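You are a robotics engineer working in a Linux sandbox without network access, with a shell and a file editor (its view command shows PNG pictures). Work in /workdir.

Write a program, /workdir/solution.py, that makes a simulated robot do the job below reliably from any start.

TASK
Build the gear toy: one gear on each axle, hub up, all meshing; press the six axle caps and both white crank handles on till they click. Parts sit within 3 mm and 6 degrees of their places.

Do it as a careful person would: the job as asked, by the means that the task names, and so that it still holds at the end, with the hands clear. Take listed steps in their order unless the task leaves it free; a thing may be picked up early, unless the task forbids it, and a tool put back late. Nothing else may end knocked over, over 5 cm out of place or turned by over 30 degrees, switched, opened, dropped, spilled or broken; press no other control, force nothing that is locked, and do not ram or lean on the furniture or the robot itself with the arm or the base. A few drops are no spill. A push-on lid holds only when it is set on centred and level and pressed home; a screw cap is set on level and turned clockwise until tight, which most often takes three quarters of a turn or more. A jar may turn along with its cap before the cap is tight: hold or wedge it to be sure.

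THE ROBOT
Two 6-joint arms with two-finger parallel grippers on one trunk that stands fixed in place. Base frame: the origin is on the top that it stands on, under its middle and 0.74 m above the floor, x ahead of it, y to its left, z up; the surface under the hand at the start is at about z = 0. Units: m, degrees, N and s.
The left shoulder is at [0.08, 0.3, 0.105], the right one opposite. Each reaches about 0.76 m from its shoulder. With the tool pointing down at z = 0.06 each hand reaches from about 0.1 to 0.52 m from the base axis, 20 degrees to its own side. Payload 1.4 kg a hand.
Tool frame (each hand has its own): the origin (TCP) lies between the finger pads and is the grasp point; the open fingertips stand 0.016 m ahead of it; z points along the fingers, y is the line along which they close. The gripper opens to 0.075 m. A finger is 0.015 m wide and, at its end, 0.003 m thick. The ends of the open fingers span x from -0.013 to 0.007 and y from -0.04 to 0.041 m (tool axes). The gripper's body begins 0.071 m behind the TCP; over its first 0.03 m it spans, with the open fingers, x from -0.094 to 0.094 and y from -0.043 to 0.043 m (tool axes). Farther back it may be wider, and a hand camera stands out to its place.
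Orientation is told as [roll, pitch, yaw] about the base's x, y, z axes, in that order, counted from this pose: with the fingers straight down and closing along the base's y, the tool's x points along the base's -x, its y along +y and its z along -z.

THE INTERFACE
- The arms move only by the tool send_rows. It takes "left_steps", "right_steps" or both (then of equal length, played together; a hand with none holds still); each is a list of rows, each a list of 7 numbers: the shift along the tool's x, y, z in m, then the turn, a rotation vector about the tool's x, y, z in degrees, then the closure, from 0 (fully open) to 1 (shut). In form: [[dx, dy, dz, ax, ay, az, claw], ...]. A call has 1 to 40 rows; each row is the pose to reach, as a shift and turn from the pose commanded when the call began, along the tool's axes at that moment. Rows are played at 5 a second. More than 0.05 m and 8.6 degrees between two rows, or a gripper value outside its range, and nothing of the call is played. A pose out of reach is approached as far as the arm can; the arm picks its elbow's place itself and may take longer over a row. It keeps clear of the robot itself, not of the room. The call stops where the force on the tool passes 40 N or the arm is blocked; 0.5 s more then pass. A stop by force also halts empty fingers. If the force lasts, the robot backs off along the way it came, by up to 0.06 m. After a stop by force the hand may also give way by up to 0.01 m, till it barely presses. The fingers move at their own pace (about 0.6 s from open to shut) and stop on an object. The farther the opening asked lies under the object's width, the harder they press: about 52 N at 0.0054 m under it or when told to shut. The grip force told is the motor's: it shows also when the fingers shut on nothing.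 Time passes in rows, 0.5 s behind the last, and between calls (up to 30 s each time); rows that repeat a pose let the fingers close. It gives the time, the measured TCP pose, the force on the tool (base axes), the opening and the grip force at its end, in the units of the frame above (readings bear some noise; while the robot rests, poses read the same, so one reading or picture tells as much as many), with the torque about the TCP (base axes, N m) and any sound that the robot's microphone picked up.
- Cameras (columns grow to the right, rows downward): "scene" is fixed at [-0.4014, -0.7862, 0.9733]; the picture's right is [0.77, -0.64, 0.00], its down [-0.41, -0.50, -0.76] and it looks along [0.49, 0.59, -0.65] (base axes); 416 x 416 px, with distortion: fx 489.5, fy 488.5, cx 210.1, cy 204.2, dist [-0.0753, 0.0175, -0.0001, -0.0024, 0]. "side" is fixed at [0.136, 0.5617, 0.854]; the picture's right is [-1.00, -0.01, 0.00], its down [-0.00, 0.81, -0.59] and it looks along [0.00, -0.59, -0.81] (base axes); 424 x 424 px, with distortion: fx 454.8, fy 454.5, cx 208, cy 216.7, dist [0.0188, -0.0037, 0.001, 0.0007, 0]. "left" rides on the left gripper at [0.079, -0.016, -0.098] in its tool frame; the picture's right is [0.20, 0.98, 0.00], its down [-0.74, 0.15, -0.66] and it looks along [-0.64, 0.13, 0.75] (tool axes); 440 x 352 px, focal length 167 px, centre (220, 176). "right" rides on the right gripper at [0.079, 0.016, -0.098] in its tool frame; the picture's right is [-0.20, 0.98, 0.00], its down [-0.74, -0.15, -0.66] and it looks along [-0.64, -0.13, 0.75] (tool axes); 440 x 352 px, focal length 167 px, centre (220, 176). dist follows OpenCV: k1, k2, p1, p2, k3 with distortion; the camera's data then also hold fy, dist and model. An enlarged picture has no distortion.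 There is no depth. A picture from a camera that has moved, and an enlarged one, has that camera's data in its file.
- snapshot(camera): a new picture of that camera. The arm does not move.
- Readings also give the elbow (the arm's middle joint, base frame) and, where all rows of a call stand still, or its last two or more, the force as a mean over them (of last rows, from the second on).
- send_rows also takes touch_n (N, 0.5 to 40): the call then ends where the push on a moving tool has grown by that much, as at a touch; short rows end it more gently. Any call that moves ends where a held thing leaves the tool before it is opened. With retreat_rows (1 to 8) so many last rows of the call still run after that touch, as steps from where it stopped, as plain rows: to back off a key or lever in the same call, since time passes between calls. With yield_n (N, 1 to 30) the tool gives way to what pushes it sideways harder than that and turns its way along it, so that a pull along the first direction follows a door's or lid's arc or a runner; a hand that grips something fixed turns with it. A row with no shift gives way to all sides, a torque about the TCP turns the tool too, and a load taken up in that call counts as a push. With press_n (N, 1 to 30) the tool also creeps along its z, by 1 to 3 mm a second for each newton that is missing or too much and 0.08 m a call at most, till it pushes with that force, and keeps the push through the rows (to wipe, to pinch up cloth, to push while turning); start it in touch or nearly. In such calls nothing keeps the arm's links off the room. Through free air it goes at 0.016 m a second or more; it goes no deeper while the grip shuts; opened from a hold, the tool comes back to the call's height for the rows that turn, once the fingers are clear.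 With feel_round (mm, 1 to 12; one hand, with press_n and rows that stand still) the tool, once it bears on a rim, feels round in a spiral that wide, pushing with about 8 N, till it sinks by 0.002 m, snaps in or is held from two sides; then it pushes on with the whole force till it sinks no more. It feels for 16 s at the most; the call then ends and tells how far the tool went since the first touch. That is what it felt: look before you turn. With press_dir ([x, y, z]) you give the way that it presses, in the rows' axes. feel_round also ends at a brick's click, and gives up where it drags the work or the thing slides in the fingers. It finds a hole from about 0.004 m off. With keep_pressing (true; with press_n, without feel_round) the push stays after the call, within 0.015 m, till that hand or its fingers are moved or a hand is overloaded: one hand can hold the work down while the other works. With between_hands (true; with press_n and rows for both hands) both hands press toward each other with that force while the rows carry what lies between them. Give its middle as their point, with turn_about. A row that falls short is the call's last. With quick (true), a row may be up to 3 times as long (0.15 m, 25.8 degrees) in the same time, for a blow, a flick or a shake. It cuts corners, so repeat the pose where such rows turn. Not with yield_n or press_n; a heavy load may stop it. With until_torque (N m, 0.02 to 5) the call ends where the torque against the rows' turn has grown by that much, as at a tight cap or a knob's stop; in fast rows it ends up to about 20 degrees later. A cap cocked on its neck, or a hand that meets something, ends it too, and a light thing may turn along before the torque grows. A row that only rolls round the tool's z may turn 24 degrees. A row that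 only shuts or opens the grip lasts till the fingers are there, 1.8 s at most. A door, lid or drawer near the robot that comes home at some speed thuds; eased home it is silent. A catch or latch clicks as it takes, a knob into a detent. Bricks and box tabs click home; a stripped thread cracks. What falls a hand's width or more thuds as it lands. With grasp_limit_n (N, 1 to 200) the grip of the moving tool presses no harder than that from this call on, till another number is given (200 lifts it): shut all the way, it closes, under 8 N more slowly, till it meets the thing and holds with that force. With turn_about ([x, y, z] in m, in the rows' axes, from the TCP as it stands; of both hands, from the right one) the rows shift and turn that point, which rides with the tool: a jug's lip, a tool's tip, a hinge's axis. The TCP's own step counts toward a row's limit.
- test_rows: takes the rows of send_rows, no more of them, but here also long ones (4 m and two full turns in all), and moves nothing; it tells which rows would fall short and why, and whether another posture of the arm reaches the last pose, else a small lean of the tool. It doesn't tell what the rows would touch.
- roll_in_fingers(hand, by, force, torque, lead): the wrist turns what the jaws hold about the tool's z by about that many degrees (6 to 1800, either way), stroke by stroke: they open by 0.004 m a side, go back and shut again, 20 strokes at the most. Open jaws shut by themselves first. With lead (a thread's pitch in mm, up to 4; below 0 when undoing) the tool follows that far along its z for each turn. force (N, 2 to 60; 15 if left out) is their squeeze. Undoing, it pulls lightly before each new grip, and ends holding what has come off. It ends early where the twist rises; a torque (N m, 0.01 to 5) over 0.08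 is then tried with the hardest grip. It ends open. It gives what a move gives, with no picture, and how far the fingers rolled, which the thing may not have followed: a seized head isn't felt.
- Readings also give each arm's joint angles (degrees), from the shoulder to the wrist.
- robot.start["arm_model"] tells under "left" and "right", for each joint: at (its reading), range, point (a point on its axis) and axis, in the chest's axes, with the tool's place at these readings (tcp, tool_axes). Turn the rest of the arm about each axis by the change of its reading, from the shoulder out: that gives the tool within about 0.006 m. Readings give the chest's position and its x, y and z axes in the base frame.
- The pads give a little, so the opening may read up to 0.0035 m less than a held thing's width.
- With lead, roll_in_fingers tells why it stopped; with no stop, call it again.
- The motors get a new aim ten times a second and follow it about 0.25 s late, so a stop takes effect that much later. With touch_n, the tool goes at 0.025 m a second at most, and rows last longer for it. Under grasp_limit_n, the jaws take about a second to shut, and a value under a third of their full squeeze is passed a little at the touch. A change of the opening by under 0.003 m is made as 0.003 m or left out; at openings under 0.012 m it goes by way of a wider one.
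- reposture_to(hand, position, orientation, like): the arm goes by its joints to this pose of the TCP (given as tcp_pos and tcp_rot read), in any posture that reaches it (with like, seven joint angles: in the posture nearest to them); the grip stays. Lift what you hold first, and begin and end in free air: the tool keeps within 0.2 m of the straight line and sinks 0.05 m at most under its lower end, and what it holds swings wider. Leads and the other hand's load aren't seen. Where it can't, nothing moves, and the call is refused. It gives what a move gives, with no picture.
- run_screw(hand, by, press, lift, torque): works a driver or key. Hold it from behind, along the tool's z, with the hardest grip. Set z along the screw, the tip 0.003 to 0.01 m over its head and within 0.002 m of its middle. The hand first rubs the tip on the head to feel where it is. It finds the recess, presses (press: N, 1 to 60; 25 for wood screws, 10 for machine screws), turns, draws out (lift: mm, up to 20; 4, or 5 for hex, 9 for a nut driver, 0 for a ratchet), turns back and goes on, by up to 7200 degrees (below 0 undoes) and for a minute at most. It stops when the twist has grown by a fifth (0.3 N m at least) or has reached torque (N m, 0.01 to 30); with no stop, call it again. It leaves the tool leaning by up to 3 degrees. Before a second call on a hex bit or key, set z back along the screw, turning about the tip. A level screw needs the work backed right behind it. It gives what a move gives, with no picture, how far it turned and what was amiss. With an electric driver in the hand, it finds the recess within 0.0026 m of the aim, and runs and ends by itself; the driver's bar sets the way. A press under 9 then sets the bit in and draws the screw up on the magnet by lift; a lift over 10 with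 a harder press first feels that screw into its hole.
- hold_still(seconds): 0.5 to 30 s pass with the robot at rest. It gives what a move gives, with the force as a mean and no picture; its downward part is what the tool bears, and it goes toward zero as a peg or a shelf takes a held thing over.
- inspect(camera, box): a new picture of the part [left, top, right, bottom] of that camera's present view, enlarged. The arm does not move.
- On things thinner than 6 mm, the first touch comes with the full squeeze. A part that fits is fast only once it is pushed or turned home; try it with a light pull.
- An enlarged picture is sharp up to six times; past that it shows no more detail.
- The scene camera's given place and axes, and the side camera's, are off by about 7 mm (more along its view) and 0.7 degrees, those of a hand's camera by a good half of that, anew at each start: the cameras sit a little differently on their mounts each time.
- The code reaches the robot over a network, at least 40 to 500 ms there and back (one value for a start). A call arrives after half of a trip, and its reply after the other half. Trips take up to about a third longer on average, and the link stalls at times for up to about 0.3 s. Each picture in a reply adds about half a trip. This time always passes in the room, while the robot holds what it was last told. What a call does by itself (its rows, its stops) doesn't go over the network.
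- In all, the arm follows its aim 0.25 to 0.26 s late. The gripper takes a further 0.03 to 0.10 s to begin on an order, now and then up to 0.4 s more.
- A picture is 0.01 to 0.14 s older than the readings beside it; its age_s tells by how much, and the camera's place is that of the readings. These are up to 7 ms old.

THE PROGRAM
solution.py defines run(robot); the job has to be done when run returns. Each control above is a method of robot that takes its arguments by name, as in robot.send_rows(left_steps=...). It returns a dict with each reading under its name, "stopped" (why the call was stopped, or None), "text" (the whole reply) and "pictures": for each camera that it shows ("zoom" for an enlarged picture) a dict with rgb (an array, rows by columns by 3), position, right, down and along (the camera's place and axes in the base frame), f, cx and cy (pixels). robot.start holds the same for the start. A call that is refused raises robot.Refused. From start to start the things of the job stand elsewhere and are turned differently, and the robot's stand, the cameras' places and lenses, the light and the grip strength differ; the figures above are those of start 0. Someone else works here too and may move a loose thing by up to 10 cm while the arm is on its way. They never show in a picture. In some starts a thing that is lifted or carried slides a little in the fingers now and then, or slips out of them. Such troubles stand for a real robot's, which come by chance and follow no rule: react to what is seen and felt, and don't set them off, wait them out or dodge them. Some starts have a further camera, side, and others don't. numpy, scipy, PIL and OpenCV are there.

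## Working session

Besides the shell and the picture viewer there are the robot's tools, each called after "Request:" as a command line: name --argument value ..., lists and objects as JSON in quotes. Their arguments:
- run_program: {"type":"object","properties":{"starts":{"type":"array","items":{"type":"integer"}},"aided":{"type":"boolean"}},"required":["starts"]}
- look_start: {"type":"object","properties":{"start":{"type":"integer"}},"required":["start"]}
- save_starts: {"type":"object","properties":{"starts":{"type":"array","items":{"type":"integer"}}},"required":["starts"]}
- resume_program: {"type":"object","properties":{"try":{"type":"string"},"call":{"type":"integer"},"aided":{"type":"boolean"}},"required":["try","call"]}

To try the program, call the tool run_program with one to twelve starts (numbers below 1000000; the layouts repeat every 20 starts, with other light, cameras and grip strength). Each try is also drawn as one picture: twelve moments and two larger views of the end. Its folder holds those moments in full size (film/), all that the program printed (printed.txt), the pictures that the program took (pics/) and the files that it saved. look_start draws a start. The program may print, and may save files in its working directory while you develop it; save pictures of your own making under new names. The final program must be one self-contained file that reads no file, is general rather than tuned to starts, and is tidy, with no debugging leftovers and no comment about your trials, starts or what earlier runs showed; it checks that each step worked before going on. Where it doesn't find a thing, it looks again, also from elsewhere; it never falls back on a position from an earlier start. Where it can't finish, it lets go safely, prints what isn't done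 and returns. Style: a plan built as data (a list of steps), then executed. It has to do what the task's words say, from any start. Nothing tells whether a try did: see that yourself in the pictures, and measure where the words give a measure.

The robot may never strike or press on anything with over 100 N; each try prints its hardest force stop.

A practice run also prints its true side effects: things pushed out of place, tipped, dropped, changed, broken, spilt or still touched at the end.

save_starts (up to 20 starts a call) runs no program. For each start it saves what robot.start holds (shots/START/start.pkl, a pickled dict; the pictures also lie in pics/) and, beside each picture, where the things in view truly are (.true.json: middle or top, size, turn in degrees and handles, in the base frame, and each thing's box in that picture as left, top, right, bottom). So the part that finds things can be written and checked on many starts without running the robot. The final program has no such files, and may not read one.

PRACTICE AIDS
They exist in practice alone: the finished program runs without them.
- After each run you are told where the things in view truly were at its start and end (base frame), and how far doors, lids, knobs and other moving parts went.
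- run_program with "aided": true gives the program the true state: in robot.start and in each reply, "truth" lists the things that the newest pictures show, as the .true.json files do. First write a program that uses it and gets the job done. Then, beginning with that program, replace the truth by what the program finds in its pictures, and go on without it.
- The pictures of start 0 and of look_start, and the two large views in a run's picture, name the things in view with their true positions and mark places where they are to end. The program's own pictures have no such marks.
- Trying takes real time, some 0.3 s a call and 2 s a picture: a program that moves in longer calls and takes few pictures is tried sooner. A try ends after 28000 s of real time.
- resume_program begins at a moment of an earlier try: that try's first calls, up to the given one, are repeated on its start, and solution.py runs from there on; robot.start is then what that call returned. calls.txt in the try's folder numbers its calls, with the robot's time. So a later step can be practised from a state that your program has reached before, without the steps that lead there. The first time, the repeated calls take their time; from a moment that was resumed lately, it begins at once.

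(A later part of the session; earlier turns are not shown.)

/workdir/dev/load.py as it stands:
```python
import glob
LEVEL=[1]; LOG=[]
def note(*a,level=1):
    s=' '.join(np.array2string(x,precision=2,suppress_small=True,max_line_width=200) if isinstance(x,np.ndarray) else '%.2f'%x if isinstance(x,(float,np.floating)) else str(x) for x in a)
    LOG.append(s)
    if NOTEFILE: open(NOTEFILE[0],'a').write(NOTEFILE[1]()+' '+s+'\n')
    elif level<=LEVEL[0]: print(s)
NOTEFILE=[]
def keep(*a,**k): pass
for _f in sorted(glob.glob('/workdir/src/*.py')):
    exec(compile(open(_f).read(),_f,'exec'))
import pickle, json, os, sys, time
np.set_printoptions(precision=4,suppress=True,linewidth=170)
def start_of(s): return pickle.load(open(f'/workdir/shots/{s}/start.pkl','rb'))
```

```bash
cd /workdir; wc -l src/*.py dev/load.py dev/harness.py dev/vis.py; cat src/a_math.py src/b_kin.py src/c_shapes.py
```

```text
    97 src/a_math.py
    68 src/b_kin.py
   132 src/c_shapes.py
   282 src/d_vision.py
   144 src/e_kit.py
   234 src/f_arm.py
   137 src/g_find.py
   149 src/h_bench.py
   199 src/i_plan.py
   314 src/j_scout.py
   317 src/k_build.py
    14 dev/load.py
    54 dev/harness.py
    54 dev/vis.py
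  2195 total
"""Builds the gear toy: six gears on their axles, then the axle caps, then the crank handles."""
import contextlib
import copy
import functools
import itertools
from dataclasses import dataclass, field

import cv2
import numpy as np
from scipy.optimize import least_squares
from scipy.spatial import ConvexHull

MM = 1e-3
DEG = np.pi / 180
X, Y, Z = np.eye(3)
HANDS = ("left", "right")
TOOL_DOWN = np.diag([-1.0, 1.0, -1.0])


# ---------------------------------------------------------------- rigid motions

def unit(v):
    v = np.asarray(v, float)
    return v / np.maximum(np.linalg.norm(v, axis=-1, keepdims=True), 1e-12)


def rot(vector):
    return cv2.Rodrigues(np.asarray(vector, float).reshape(3, 1))[0]


def rot_vector(R):
    return cv2.Rodrigues(np.ascontiguousarray(R))[0].ravel()


def rot_between(a, b):
    """The smallest rotation that takes the unit vector a to the unit vector b."""
    axis = np.cross(a, b)
    if np.linalg.norm(axis) < 1e-9:
        return np.eye(3) if a @ b > 0 else rot(np.pi * unit(np.cross(a, X if abs(a[0]) < 0.9 else Y)))
    return rot(unit(axis) * angle_between(a, b))


def angle_between(a, b):
    return np.arctan2(np.linalg.norm(np.cross(a, b)), np.dot(a, b))


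def axis_turns(angles):
    """Poses that are turned about z."""
    return np.array([pose(rot(Z * angle)) for angle in angles])


def pose(R=None, p=(0, 0, 0)):
    T = np.eye(4)
    T[:3, :3] = np.eye(3) if R is None else R
    T[:3, 3] = p
    return T


def inverse(T):
    return pose(T[:3, :3].T, -T[:3, :3].T @ T[:3, 3])


def apply(T, points):
    return np.asarray(points) @ T[:3, :3].T + T[:3, 3]


def shifted(T, shift):
    T = np.array(T)
    T[..., :3, 3] += shift
    return T


def turned(T, R, about):
    """T, turned by R about a point."""
    return pose(R @ T[:3, :3], about + R @ (T[:3, 3] - about))


def nudged(T, step):
    """T, shifted by step[:3] and turned about its own origin by step[3:]."""
    return pose(rot(step[3:]) @ T[:3, :3], T[:3, 3] + step[:3])


def difference(A, B):
    """The step for which nudged(B, step) is A."""
    return np.r_[A[:3, 3] - B[:3, 3], rot_vector(A[:3, :3] @ B[:3, :3].T)]


def wrapped(angle, period=2 * np.pi):
    return (angle + period / 2) % period - period / 2


def heading(v):
    return np.arctan2(v[1], v[0])


def level(angle):
    return np.stack([np.cos(angle), np.sin(angle), np.zeros_like(angle)], -1)


# ---------------------------------------------------------------- arm kinematics

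class Linkage:
    """One arm's geometry. All joint angles are zero with the upper arm upright and the tool down."""

    MOVING = (0, 1, 3, 4, 5, 6)
    ZERO = np.array([0, 0, 90, 90, 90, 0]) * DEG
    AXES = np.array([Z, Y, Y, Y, X, Z])
    STRETCHED = -58 * DEG

    def __init__(self, model, chest):
        def listed(key):
            return np.array([model[key][i] for i in self.MOVING], float)

        points, axes = listed("point") + chest, unit(listed("axis"))
        tcp = np.array(model["tcp"]) + chest
        for i, angle in enumerate(self.ZERO - listed("at") * DEG):
            R = rot(axes[i] * angle)
            points[i + 1:] = points[i] + (points[i + 1:] - points[i]) @ R.T
            axes[i + 1:] = axes[i + 1:] @ R.T
            tcp = points[i] + R @ (tcp - points[i])
        signs = np.sign((axes * self.AXES).sum(1))
        self.limits = np.sort((listed("range") * DEG - self.ZERO[:, None]) * signs[:, None], axis=1)
        self.limits[2, 0] = self.STRETCHED
        wrist = np.array([points[5, 0], points[0, 1], points[4, 2]])
        points[4] = points[5] = wrist
        self.foot = points[0]
        self.links = np.diff(np.vstack([points, tcp]), axis=0) * [1, 0, 1]

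    def frames(self, q):
        """The joints' places and axes, and the tool's pose."""
        R, p, places, axes = np.eye(3), self.foot, [], []
        for angle, axis, link in zip(q, self.AXES, self.links):
            places.append(p)
            axes.append(R @ axis)
            R = R @ rot(axis * angle)
            p = p + R @ link
        return np.array(places), np.array(axes), pose(R @ TOOL_DOWN, p)

    def forward(self, q):
        return self.frames(q)[2]

    def jacobian(self, q, point=None):
        places, axes, T = self.frames(q)
        point = T[:3, 3] if point is None else point
        return np.hstack([np.cross(axes, point - places), axes]).T

    def solve(self, T):
        """The joint angles for tool poses, whatever their limits; the arm is stretched toward what lies too far."""
        R = T[..., :3, :3] @ TOOL_DOWN
        x, y, z = np.moveaxis(T[..., :3, 3] - R @ self.links[5] - self.foot, -1, 0)
        swing = np.arctan2(y, x)
        c, s = np.cos(swing)[..., None], np.sin(swing)[..., None]
        ahead, aside = c * R[..., 0, :] + s * R[..., 1, :], c * R[..., 1, :] - s * R[..., 0, :]
        pitch = np.arctan2(ahead[..., 2], R[..., 2, 2])
        lean, roll = -np.arcsin(np.clip(aside[..., 2], -1, 1)), np.arctan2(aside[..., 0], aside[..., 1])
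        riser, upper, fore, neck = self.links[:4, 2] + 1j * self.links[:4, 0]
        target = z + 1j * np.hypot(x, y) - riser - np.exp(1j * pitch) * neck
        bend = np.arccos(np.clip((abs(target) ** 2 - abs(upper) ** 2 - abs(fore) ** 2) / abs(2 * upper * fore), -1, 1))
        elbow = bend - np.angle(fore / upper)
        shoulder = np.angle(target / (upper + fore * np.exp(1j * elbow)))
        return np.stack([swing, shoulder, elbow, pitch - shoulder - elbow, lean, roll], -1)

    def margin(self, q):
        """How far the joints are from their nearest limit."""
        return np.minimum(q - self.limits[:, 0], self.limits[:, 1] - q).min(-1)


# ---------------------------------------------------------------- shapes of the parts

class Shape:
    """The edges that a camera can see of a thing, and the upright cylinders that make it opaque.

    A profile lists (offset, height, crease) in mm from below to above; crease is the weight of
    an edge that shows by shading alone.
    """

    def __init__(self):
        self.rims = np.zeros((0, 15))
        self.flanks = np.zeros((0, 8))
        self.wires = np.zeros((0, 7))
        self.solids = np.zeros((0, 5))

    def sweep(self, spine, normals, steps, profile, at=(0, 0)):
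        """Adds the rims of a profile that is drawn along a level outline."""
        profile = np.array(profile, float)
        along = unit(np.diff(profile[:, :2], axis=0))
        outward = np.c_[normals, np.zeros(len(normals))]
        faces = [outward * rise - Z * run for run, rise in along]
        for k in range(1, len(profile) - 1):
            offset, height, crease = profile[k]
            points = (np.c_[spine + at, np.full(len(spine), height)] + outward * offset) * MM
            convex = along[k - 1, 0] * along[k, 1] - along[k - 1, 1] * along[k, 0] > -1e-6
            extra = np.c_[steps * MM, np.full(len(spine), crease), np.full(len(spine), convex)]
            self.rims = np.vstack([self.rims, np.c_[points, np.cross(Z, outward), faces[k - 1], faces[k], extra]])
        return self

    def lathe(self, profile, at=(0, 0), count=40, mouth=0.0):
        """Adds a body of revolution. Up to the depth of its hole's mouth it hides nothing."""
        ring = level(np.arange(count) * 2 * np.pi / count)[:, :2]
        for k in range(1, len(profile) - 1):
            steps = np.full(count, 2 * np.pi * profile[k][0] / count)
            self.sweep(0 * ring, ring, steps, profile[k - 1:k + 2], at)
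        for (r0, z0, _), (r1, z1, _) in zip(profile, profile[1:]):
            if z1 > z0:
                length = np.hypot(r1 - r0, z1 - z0)
                pieces = int(round(abs(z1 - z0) + 0.3)) or 1
                for share, side in itertools.product((np.arange(pieces) + 0.5) / pieces, (-1, 1)):
                    sizes = np.array([*at, r0 + share * (r1 - r0), z0 + share * (z1 - z0), length / pieces]) * MM
                    self.flanks = np.vstack([self.flanks, [*sizes, (z1 - z0) / length, (r0 - r1) / length, side]])
            if z1 > max(z0, mouth):
                self.solid(min(r0, r1), max(z0, mouth), z1, at)
        return self

    def wire(self, start, end, count):
        """Adds a straight edge that shows from every side."""
        start, run = np.array(start) * MM, np.subtract(end, start) * MM
        for share in (np.arange(count) + 0.5) / count:
            self.wires = np.vstack([self.wires, [*(start + share * run), *unit(run), np.linalg.norm(run) / count]])
        return self

    def solid(self, radius, bottom, top, at=(0, 0)):
        self.solids = np.vstack([self.solids, np.array([*at, radius, bottom, top]) * MM])
        return self

    def add(self, other, at):
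        """Adds another shape, shifted to a point."""
        x, y, z = at
        self.rims = np.vstack([self.rims, other.rims + np.r_[at, np.zeros(12)]])
        self.flanks = np.vstack([self.flanks, other.flanks + [x, y, 0, z, 0, 0, 0, 0]])
        self.solids = np.vstack([self.solids, other.solids + [x, y, 0, z, z]])
        return self

    def contours(self, eye):
        """Points, tangents, lengths and weights of the edges; the weight is 0 where one faces away."""
        points, tangents, below, above = np.split(self.rims[:, :12], 4, axis=1)
        steps, crease, convex = self.rims[:, 12:].T
        sees_below, sees_above = ((eye - points) * below).sum(1) > 0, ((eye - points) * above).sum(1) > 0
        weights = np.where(sees_below & sees_above, crease, (sees_below ^ sees_above) * convex)
        cx, cy, radius, height, lengths, rise, inward, side = self.flanks.T
        dx, dy = eye[0] - cx, eye[1] - cy
        cosine = (radius - inward * (eye[2] - height) / rise) / np.maximum(np.hypot(dx, dy), 1e-9)
        outward = level(np.arctan2(dy, dx) + side * np.arccos(np.clip(cosine, -1, 1)))
        return (np.vstack([points, np.c_[cx, cy, height] + outward * radius[:, None], self.wires[:, :3]]),
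                np.vstack([tangents, Z * rise[:, None] - outward * inward[:, None], self.wires[:, 3:6]]),
                np.r_[steps, lengths, self.wires[:, 6]],
                np.r_[weights, np.abs(cosine) < 0.98, np.ones(len(self.wires))])

    def hides(self, points, eye, grow):
        """Which points (in this shape's frame) lie behind its solids, made larger by grow."""
        cx, cy, radius, bottom, top = (column[None] for column in self.solids.T)
        ray = eye - points
        dx, dy, dz = (ray[:, [i]] for i in range(3))
        px, py, pz = points[:, [0]] - cx, points[:, [1]] - cy, points[:, [2]]
        a, b = np.maximum(dx * dx + dy * dy, 1e-12), px * dx + py * dy
        room = b * b - a * (px * px + py * py - (radius + grow) ** 2)
        half = np.sqrt(np.maximum(room, 0))
        dz = np.where(np.abs(dz) < 1e-9, 1e-9, dz)
        low, high = (bottom + 0.05 * MM - pz) / dz, (top + min(grow, 0) / 4 - pz) / dz
        enter = np.maximum(np.maximum((-b - half) / a, np.minimum(low, high)), 1e-3)
        leave = np.minimum(np.minimum((-b + half) / a, np.maximum(low, high)), 1)
        return ((room > 0) & (enter < leave)).any(1)


class Hulls:
    """Convex bodies that hide what lies behind them."""

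    def __init__(self, bodies):
        self.faces = [ConvexHull(corners).equations for corners in bodies]

    def hides(self, points, eye, grow):
        hidden = np.zeros(len(points), bool)
        for faces in self.faces:
            start, end = points @ faces[:, :3].T + faces[:, 3] - grow, faces[:, :3] @ eye + faces[:, 3] - grow
            crossing = start / np.where(np.abs(start - end) < 1e-9, 1e-9, start - end)
            enter, leave = np.where(start > end, crossing, 0).max(1), np.where(start <= end, crossing, 1).min(1)
            hidden |= np.maximum(enter, 0) < np.minimum(leave, 1)
        return hidden


def closed_outline(corners, step):
    """Evenly spaced points, outward normals and lengths along a counter-clockwise polygon."""
    points, normals, lengths = [], [], []
    for a, b in zip(corners, np.roll(corners, -1, axis=0)):
        pieces = max(1, int(round(np.linalg.norm(b - a) / step)))
        for k in range(pieces):
            points.append(a + (b - a) * (k + 0.5) / pieces)
            normals.append(unit([b[1] - a[1], a[0] - b[0]]))
            lengths.append(np.linalg.norm(b - a) / pieces)
    return np.array(points), np.array(normals), np.array(lengths)


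def rounded_rectangle(length, width, radius):
    corners = []
    for k, signs in enumerate([(1, 1), (-1, 1), (-1, -1), (1, -1)]):
        arc = level((k + np.linspace(0, 1, 9)) * np.pi / 2)[:, :2] * radius
        corners += list(np.array(signs) * [length / 2 - radius, width / 2 - radius] + arc)
    return np.array(corners)
```

```bash
cd /workdir; cat src/e_kit.py src/f_arm.py
```

```text
# ---------------------------------------------------------------- the kit and the gripper (sizes in mm)

def slab_shape(size, profile, step):
    return Shape().sweep(*closed_outline(rounded_rectangle(*size), step), profile)


MAT_SIZE = (312, 766, 0.5)
MAT_TOP = 9 * MM
MAT_SHAPE = slab_shape(MAT_SIZE, [(-1, -9, 0), (0, -9, 0.7), (0, 0, 0.7), (-1, 0, 0)], 4)

# The toy's base has its origin in the middle of the board's top.
BOARD_SIZE = (324, 136, 26)
BOARD_LEVEL = 30 * MM
BASE_SHAPE = slab_shape(BOARD_SIZE, [(-9, -20, 0), (-3.9, -19.6, 0), (0, -15.7, 0), (0, -3.9, 0), (-1.2, -1.2, 0),
                                     (-3.9, 0, 0), (-9, 0, 0)], 3)
AXLES = np.array([(117.42, -15.79, 0), (73.67, 5.49, 0), (26.39, -17.62, 0),
                  (-26.10, 3.60, 0), (-63.19, -12.92, 0), (-109.65, 11.77, 0)]) * MM
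WASHER_TOP, AXLE_RADIUS, AXLE_TOP = 1.1, 3.93, 35.9
AXLE_SHAPE = Shape().lathe([(0, 0, 0), (7.9, 0, 1), (7.9, WASHER_TOP, 0), (AXLE_RADIUS, WASHER_TOP, 0), (AXLE_RADIUS, 26.9, 0),
                            (2.97, 29.3, 0), (2.97, 34.25, 0), (1.9, AXLE_TOP, 0.5), (0, AXLE_TOP, 0)], count=24)
BRASS = Colour(40, 12, 0.56)

DISC_TOP, HUB_RADIUS, HUB_TOP = 11.5, 9.5, 25.75
HUB_PROFILE = [(HUB_RADIUS + 1, DISC_TOP, 0), (HUB_RADIUS, DISC_TOP, 0.2), (HUB_RADIUS, HUB_TOP - 0.35, 0),
               (HUB_RADIUS - 0.35, HUB_TOP, 0.7), (4.27, HUB_TOP, 1), (4.27, 20, 0)]
HUB_SHAPE = Shape().lathe(HUB_PROFILE)
PIN_AT, PIN_RADIUS, PIN_TOP = (21.75, 0), 2.67, 21.7
PIN_PROFILE = [(3.7, DISC_TOP, 0), (PIN_RADIUS, DISC_TOP, 1), (PIN_RADIUS, 19.8, 0), (1.86, PIN_TOP, 0.7), (0, PIN_TOP, 0)]
PIN_SHAPE = Shape().lathe(PIN_PROFILE, PIN_AT, 16)
CAP_SEAT, HANDLE_SEAT = 28.1, 12.0


@dataclass(eq=False)
class Kind:
    """A kind of part. Its origin is the middle of its underside, where its hole begins; z is its axis."""
    name: str
    colour: Colour
    shape: Shape
    bodies: list  # cylinders (x, y, radius, bottom, top) that enclose it
    width: float  # between the fingers
    grip: tuple  # the best height for the pads, the lowest for the fingertips, and how far these pass the axis
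    travel: float  # from the top of its axle or pin down to its seat
    teeth: int = 0
    crank: bool = False

    def __post_init__(self):
        self.bodies, self.grip = np.array(self.bodies, float) * MM, np.array(self.grip) * MM
        self.width, self.travel = self.width * MM, self.travel * MM
        self.radius, self.height = self.bodies[:, 2].max(), self.bodies[:, 4].max()
        self.size = np.hypot(2 * self.radius, self.height)
        ring = level(np.arange(24) * np.pi / 12)
        self.outline = np.vstack([ring * r + [x, y, z] for x, y, r, *ends in self.bodies for z in ends])

    def middle(self, T):
        return apply(T, Z * self.height / 2)

    def fills(self, gap):
        """Whether shut fingers stand so far apart when they hold it."""
        return -4 * MM < gap - self.width < 2.5 * MM


def gear_kind(name, teeth, colour, crank=False):
    pitch = 2 * teeth
    root, tip = pitch - 5.1, pitch + 3.25
    flank = [(root, 2.25), (pitch - 1.2, 2.42), (pitch + 1.1, 2.1), (tip, 0.83)]
    tooth = np.array([(r, -w, 0) for r, w in flank] + [(r, w, 0) for r, w in flank[::-1]])
    turns = [rot(Z * 2 * np.pi * k / teeth) for k in range(teeth)]
    corners = np.vstack([tooth @ R.T for R in turns])[:, :2]
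    shape = Shape().sweep(*closed_outline(corners, 2.4), [(-1, 0, 0), (0, 0, 0), (0, DISC_TOP, 0.6), (-1, DISC_TOP, 0)])
    shape.solid(root, 0, DISC_TOP).lathe([(4.27, 6, 0), (4.27, 0, 1), (5, 0, 0)]).lathe(HUB_PROFILE)
    for R, (inward, width) in itertools.product(turns, [(3.7, 2.1), (1.1, 2.1), (-1.3, 1.5)]):
        shape.solid(width, 0, DISC_TOP, R[:2, 0] * (pitch - inward))
    bodies = [(0, 0, tip, 0, DISC_TOP), (0, 0, HUB_RADIUS, DISC_TOP, HUB_TOP)]
    if crank:
        shape.lathe(PIN_PROFILE, PIN_AT, 16)
        bodies.append((*PIN_AT, PIN_RADIUS, DISC_TOP, PIN_TOP))
    return Kind(name, colour, shape, bodies, 2 * HUB_RADIUS, (18, DISC_TOP + 1.5, 5), AXLE_TOP - WASHER_TOP, teeth, crank)


GEARS = [gear_kind("red gear", 18, Colour(3, 11, 0.4), True), gear_kind("green gear", 16, Colour(125, 35, 0.25), True),
         gear_kind("purple gear", 14, Colour(273, 30, 0.22)), gear_kind("blue gear", 12, Colour(217, 25, 0.3)),
         gear_kind("orange gear", 10, Colour(22, 11, 0.55)), gear_kind("yellow gear", 8, Colour(45, 11, 0.55))]
CAP = Kind("axle cap", Colour(36, 18, 0.15, 0.62),
           Shape().lathe([(3.3, 6, 0), (3.3, 0.6, 2), (3.9, 0, 0.2), (9.3, 0, 0.3), (9.58, 0.3, 0.6), (9.58, 8.2, 0.5),
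                          (8.0, 12.2, 0.5), (4, 14, 0), (0, 14.2, 0)], count=48, mouth=0.65),
           [(0, 0, 9.6, 0, 8.2), (0, 0, 7.5, 8.2, 13.5)], 19.2, (4.1, 0.3, 5), AXLE_TOP - CAP_SEAT)
HANDLE = Kind("crank handle", Colour(0, 180, -1, 0.24),
              Shape().lathe([(2.8, 6, 0), (2.8, 0.8, 0.8), (3.85, 0, 0.4), (5.8, 0, 0.7), (6.2, 0.44, 0), (6.29, 10, 0.3),
                             (7.22, 39.45, 0), (4.02, 43.8, 0.5), (0, 43.8, 0)], count=32),
              [(0, 0, 6.3, 0, 16), (0, 0, 7.0, 16, 43)], 14.0, (32, 20, 6.5), PIN_TOP - HANDLE_SEAT)


def gear_train():
    """The order of the gears along the axles in which each pair's pitch circles best match their spacing."""
    spacings = np.linalg.norm(np.diff(AXLES, axis=0), axis=1) / MM
    return min(itertools.permutations(GEARS),
               key=lambda train: sum(abs(2 * (a.teeth + b.teeth) - s) for a, b, s in zip(train, train[1:], spacings)))


TRAIN = gear_train()

# One finger in the tool's axes, y counted outward from its pad: rings of corners from the tip to the root.
FINGER_RINGS = np.array([[(5.22, 0, 14.23), (5.22, 2.83, 14.23), (-7.1, 2.83, 13.96), (-7.1, 0, 13.96)],
                         [(5.58, 0, -13.13), (5.58, 7.55, -13.13), (-26.8, 7.55, -13.13), (-26.8, 0, -13.13)],
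                         [(5.75, 0, -50.37), (5.75, 23.04, -50.37), (-54, 23.04, -50.37), (-54, 0, -50.37)],
                         [(6, 0, -72), (6, 23.5, -72), (-70, 23.5, -72), (-70, 0, -72)]])
FINGERTIP = np.array([-1, 0, 14.2]) * MM
FINGERTIP_HALF_WIDTH = 6.2 * MM
GRIPPER_BODY = np.array(list(itertools.product((-94, 12), (-52, 52), (-62, -150)))) * MM
OPEN = 75 * MM


def finger_rings(gap):
    """Both fingers' rings at this opening, in m."""
    return np.array([(FINGER_RINGS * MM + Y * gap / 2) * [1, side, 1] for side in (-1, 1)])


def finger_pieces(gap):
    return [rings[k:k + 2].reshape(-1, 3) for rings in finger_rings(gap) for k in range(3)]


def fingers_shape(gap, eye):
    """The fingers' edges that stand out against the background from this eye."""
    shape = Shape()
    for tip, middle, root, _ in finger_rings(gap) / MM:
        shape.wire(tip[0], tip[1], 3).wire(tip[1], middle[1], 16).wire(middle[1], root[1], 16)
        if (tip[0, 1] - eye[1] / MM) * np.sign(tip[1, 1]) > 8:
            shape.wire(tip[0], tip[3], 8).wire(tip[3], (middle[3] + root[3]) / 2, 24)
    return shape


def gripper_points(gap):
    """Points all over the gripper and its camera, in the tool's axes."""
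    points = []
    for rings, (k, rows) in itertools.product(finger_rings(gap), enumerate((9, 6, 2))):
        for a, b, c, d in np.linspace(rings[k], rings[k + 1], rows, endpoint=False):
            points += [np.linspace(a, d, 5 + k), np.linspace(b, c, 5 + k)]
    plate = itertools.product(np.linspace(-94, 6, 8), np.linspace(-50, 50, 8), (-71, -90))
    camera = itertools.product((65, 79, 93), (-30, -15, 0, 15, 30), (-84, -112))
    motor = [30 * ring + [-44, 0, z] for ring in level(np.arange(8) * np.pi / 4) for z in (-120, -155, -190)]
    stalk = np.linspace((0, 0, -110), (65, 0, -110), 5)
    return np.vstack(points + [np.array([*plate, *camera, *motor, *stalk]) * MM])


# ---------------------------------------------------------------- one arm

class Trouble(Exception):
    """A step did not go as planned."""


def camera_pose(picture):
    u, _, vt = np.linalg.svd(np.array([picture["right"], picture["down"], picture["along"]], float).T)
    return pose(u @ vt, picture["position"])


class Arm:
    """An arm with its camera. Poses are those of the tool as it truly stands, by the calibration.

    The joints are springs with friction: a joint's command has to lead its goal by its slack, the
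    way it moves, and by more where it is to press.
    """

    ROW_SHIFT, ROW_TURN = 0.045, 8 * DEG
    STIFFNESS = np.array([80, 80, 80, 10, 10, 10])
    SLACK = np.array([0.22, 0.55, 0.45, 0.3, 0.35, 0.42]) * DEG
    RUN_UP = np.array([0.8, 2.4, 1.8, 1.6, 1.2, 1.5]) * DEG
    # How far the joints' zeros, the foot's pose and the tool's pose may differ from the readings.
    ERROR_SPREAD = np.r_[np.array([0.5, 0.7, 0.7, 2.5, 2, 2.5]) * DEG, np.array([10, 6, 3]) * MM,
                         np.array([0.7, 0.7, 0.5]) * DEG, np.full(3, 0.7 * MM), np.full(3, 0.5 * DEG)]

    def __init__(self, robot, name):
        self.robot, self.name = robot, name
        self.linkage = Linkage(robot.start["arm_model"][name], np.array(robot.start["chest position"]))
        self.side = np.sign(self.linkage.foot[1])
        self.set_errors(np.zeros(18))
        self.claw, self.clicks = 0.0, 0
        self.load = None  # the part in the fingers, with its pose in the tool's frame
        self.shunned = []  # grasps that did not work
        self.misreadings = [np.zeros(6)]  # how the tool's pose by the camera's place differs from its reading
        self.take_reading(robot.start)
        self.goal, self.command, self.bias, self.adrift = self.q, self.q, np.zeros(6), True
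        self.way = None  # the way each joint came to rest, while the arm stands settled
        picture = robot.start["pictures"][name]
        self.mount = self.listed_mount = inverse(self.linkage.forward(self.q)) @ camera_pose(picture)
        self.lens = View(picture, self.mount)

    # -- where the tool is

    def set_errors(self, errors):
        self.zeros = errors[:6]
        self.stand = shifted(turned(np.eye(4), rot(errors[9:12]), self.linkage.foot), errors[6:9])
        self.flange = nudged(np.eye(4), errors[12:])

    def place(self, q):
        return self.stand @ self.linkage.forward(q + self.zeros) @ self.flange

    def joints(self, T):
        return self.linkage.solve(inverse(self.stand) @ T @ inverse(self.flange)) - self.zeros

    @property
    def tool(self):
        return self.place(self.q)

    def take_reading(self, reply):
        roll, pitch, yaw = np.array(reply[f"{self.name}_tcp_rot"]) * DEG
        R = rot(Z * yaw) @ rot(Y * pitch) @ rot(X * roll) @ TOOL_DOWN
        self.reading = pose(R, reply[f"{self.name}_tcp_pos"])
        self.q = self.linkage.solve(self.reading @ nudged(np.eye(4), np.median(self.misreadings, axis=0)))
        self.gap = reply[f"{self.name}_finger_gap"]
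        self.clicks += any(word in str(reply.get("heard")) for word in ("snap", "click"))
        self.reply = reply  #dev

    def aimed(self, point, tilt, spin=0.0, at=(0, 0, 0)):
        """The pose that has the tool's point `at` on the point, the fingers tilted away from the shoulder."""
        R = rot(Z * (heading(point - self.linkage.foot) + spin)) @ rot(-Y * tilt) @ TOOL_DOWN
        return pose(R, point - R @ np.array(at, float))

    def around_shoulder(self, inward, radius, height):
        """The point so many degrees toward the other arm from straight ahead of this one."""
        return self.linkage.foot * [1, 1, 0] + radius * level(-self.side * inward * DEG) + Z * height

    # -- pictures

    def look(self, at=None, zoom=1.0):
        """A picture, enlarged around a point."""
        size = self.lens.size
        self.lens.camera = self.tool @ self.mount
        middle = size / 2 if at is None else self.lens.project(at)[0] + 0.5
        half = size / 2 / zoom
        middle = np.clip(middle, half, size - half)
        box = [float(v) for v in (*(middle - half), *(middle + half))]
        picture = self.robot.inspect(camera=self.name, box=box)["pictures"]["zoom"]
        T = camera_pose(picture) @ inverse(self.listed_mount)
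        self.misreadings.append(difference(inverse(self.reading) @ T, np.eye(4)))
        self.q = self.linkage.solve(T)
        view = View(picture, self.tool @ self.mount)
        carried = np.split(self.load.outline, len(self.load.kind.bodies)) if self.load else []
        view.cover([apply(self.tool, piece) for piece in finger_pieces(self.gap) + [GRIPPER_BODY] + carried])
        return view

    def look_closely(self, point, radius):
        """A picture that is just filled by a ball around the point."""
        self.lens.camera = self.tool @ self.mount
        pixels = self.lens.project(point + radius * np.vstack([np.eye(3), -np.eye(3)]) @ self.lens.camera[:3, :3].T)[0]
        return self.look(point, float(np.clip((self.lens.size / np.ptp(pixels, axis=0)).min(), 1, 6)))

    def find_mount(self):
        """Measures how the camera sits on the gripper, from the fingers in its pictures."""
        views = [self.look().uncovered(), self.look(self.tool[:3, 3], 2.5).uncovered()]
        for view in views:
            view.camera = self.listed_mount
        shape, doubt = fingers_shape(self.gap, self.listed_mount[:3, 3]), spread(3, 0.4)
        guesses = [pose(p=shift * 4 * MM) for shift in np.vstack([0 * X, np.eye(3), -np.eye(3)])]
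        fits = [fit(shape, guess, views[:1], doubt, (14, 10, 7, 4), anchor=np.eye(4)) for guess in guesses]
        best = fit(shape, max(fits, key=lambda f: f.support).pose, views, doubt, (6, 4, 3, 2), anchor=np.eye(4))
        self.mount = inverse(best.pose) @ self.listed_mount
        return best.share > 0.5

    # -- moves

    def rows(self, commands):
        origin, turn, rows = inverse(self.linkage.forward(self.command)), np.zeros(3), []
        for q in commands:
            T = origin @ self.linkage.forward(q)
            short = rot_vector(T[:3, :3])
            turn = short if np.linalg.norm(short - turn) < np.pi else short - 2 * np.pi * unit(short)
            rows.append([*map(float, (*T[:3, 3], *turn / DEG)), self.claw])
        return {f"{self.name}_steps": rows}

    def allows(self, commands):
        """Whether the robot would play these commands in full."""
        picks = np.unique(np.linspace(0, len(commands) - 1, 40).round().astype(int))
        reply = self.robot.test_rows(**self.rows([commands[k] for k in picks]))
        note("  test", reply["text"][:300].replace("\n", " | "), level=2) if "fall short" in reply["text"] else 0  #dev
        return f"{self.name} hand would fall short" not in reply

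    def play(self, commands):
        """Commands these joint angles, one a row."""
        self.way = None
        for first in range(0, len(commands), 40):
            reply = self.robot.send_rows(**self.rows(commands[first:first + 40]))
            self.take_reading(reply)
            if reply["stopped"] or "out of reach" in reply["text"]:
                self.goal, self.command, self.adrift = self.q, self.q, True
                note("STOP", reply["stopped"], reply["text"][-250:])  #dev
                raise Trouble(f"the {self.name} arm was stopped")
            self.command = commands[:first + 40][-1]

    def through(self, *stations, pace=1.0):
        """Commands that lead through these joint angles, within the limits of a row."""
        commands = [self.command]
        for station in stations:
            count, excess = 0, 2
            while excess > 1:
                count = max(count + 1, int(count * excess))
                path = np.linspace(commands[-1], station, count + 1)
                poses = [self.linkage.forward(q) for q in path]
                steps = np.array([difference(a, b) for a, b in zip(poses[1:], poses)]).reshape(-1, 2, 3)
                excess = (np.linalg.norm(steps, axis=2) / [self.ROW_SHIFT, self.ROW_TURN]).max() / pace
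            commands += list(path[1:])
        return commands[1:]

    def move(self, *goals, pace=1.0):
        """Goes roughly through these joint angles."""
        stations = [goal + self.bias for goal in goals]
        self.play(self.through(*stations, stations[-1], pace=pace))
        self.goal = goals[-1]

    def anchor(self):
        """Tells the robot the commanded pose outright, where it is not known exactly. Needs free air."""
        if self.adrift:
            T = self.linkage.forward(self.goal)
            R = T[:3, :3] @ TOOL_DOWN
            angles = np.array([np.arctan2(R[2, 1], R[2, 2]), -np.arcsin(R[2, 0]), heading(R[:, 0])]) / DEG
            self.take_reading(self.robot.reposture_to(hand=self.name, position=T[:3, 3].tolist(), orientation=angles.tolist()))
            self.command, self.bias, self.adrift = self.goal, np.zeros(6), False

    def learn_bias(self):
        """Corrects the coming commands by how far the settled tool is off its goal."""
        scale = 1 / np.repeat([0.3 * MM, 0.15 * DEG], 3)
        J = self.linkage.jacobian(self.goal) * scale[:, None]
        miss = difference(self.linkage.forward(self.goal), self.linkage.forward(self.q)) * scale
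        self.bias = np.clip(self.bias + np.linalg.solve(J.T @ J + np.eye(6) / (0.6 * DEG) ** 2, J.T @ miss), -2 * DEG, 2 * DEG)

    def settle(self, T):
        """Brings the tool to the pose. Each joint runs up the way it turns to go on down, so it arrives alike each time."""
        goal = self.joints(T)
        for _ in range(3):
            way = np.where(self.joints(shifted(T, -Z * 5 * MM)) - goal < -0.02 * DEG, -1, 1)
            if self.way is not None and np.abs(goal - self.goal).max() < 5 * DEG:
                way = self.way
                self.learn_bias()
            end = goal + self.bias + way * self.SLACK
            self.play(self.through(*[end - way * self.RUN_UP * share for share in (1, 1, 0.5, 0.2, 0.05, 0, 0)], pace=0.5))
            self.goal, self.way = goal, way
            miss = apply(self.tool, FINGERTIP) - apply(T, FINGERTIP)
            note("  settle", miss / MM, difference(self.tool, T)[3:] / DEG, level=2)  #dev
            if np.linalg.norm(miss * [1, 1, 0.5]) < 1.2 * MM:
                break

    def glide(self, T, step=2 * MM):
        """Moves the tool along a straight line, by so much a row."""
        start, lead = self.place(self.goal), self.command - self.goal
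        run, goal = difference(T, start), self.joints(T)
        count = int(np.ceil(max(np.linalg.norm(run[:3]) / step, np.linalg.norm(run[3:]) * 0.06 / step, 1)))
        moving = np.abs(goal - self.goal) > 0.08 * DEG
        lead = np.where(moving & ((lead - self.bias) * (goal - self.goal) < 0), self.bias + np.sign(goal - self.goal) * self.SLACK, lead)
        commands = [self.joints(nudged(start, run * k / count)) + lead for k in range(1, count + 1)]
        self.play(self.through(*commands, commands[-1]))
        self.goal = goal

    def above(self, T, point=FINGERTIP):
        """How much higher a point of the tool is than it would be at this pose."""
        return (apply(self.tool, point) - apply(T, point))[2]

    def rise(self, height):
        self.glide(shifted(self.place(self.goal), Z * height), 3 * MM)

    def relax(self):
        """Makes the place where the tool is its goal, so that it no longer presses."""
        self.goal = self.q
        self.play(self.through(self.goal + self.bias, self.goal + self.bias, pace=0.25))

    def push(self, force, point):
        """Presses with this force at a point of the tool, without turning the tool."""
        J = self.linkage.jacobian(self.goal, apply(self.linkage.forward(self.goal), point))[:3]
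        give = J.T @ force / self.STIFFNESS
        end = self.goal + self.bias + give + np.clip(give, -self.SLACK, self.SLACK)
        self.play(self.through(end, end, pace=0.2))

    def set_gap(self, *gaps):
        """Moves the fingers through these openings and waits for them."""
        claws = [float(np.clip(1 - gap / OPEN, 0, 1)) for gap in gaps]
        rows = [[0.0] * 6 + [claw] for claw in claws + claws[-1:]]
        self.claw = claws[-1]
        self.take_reading(self.robot.send_rows(**{f"{self.name}_steps": rows}))
```

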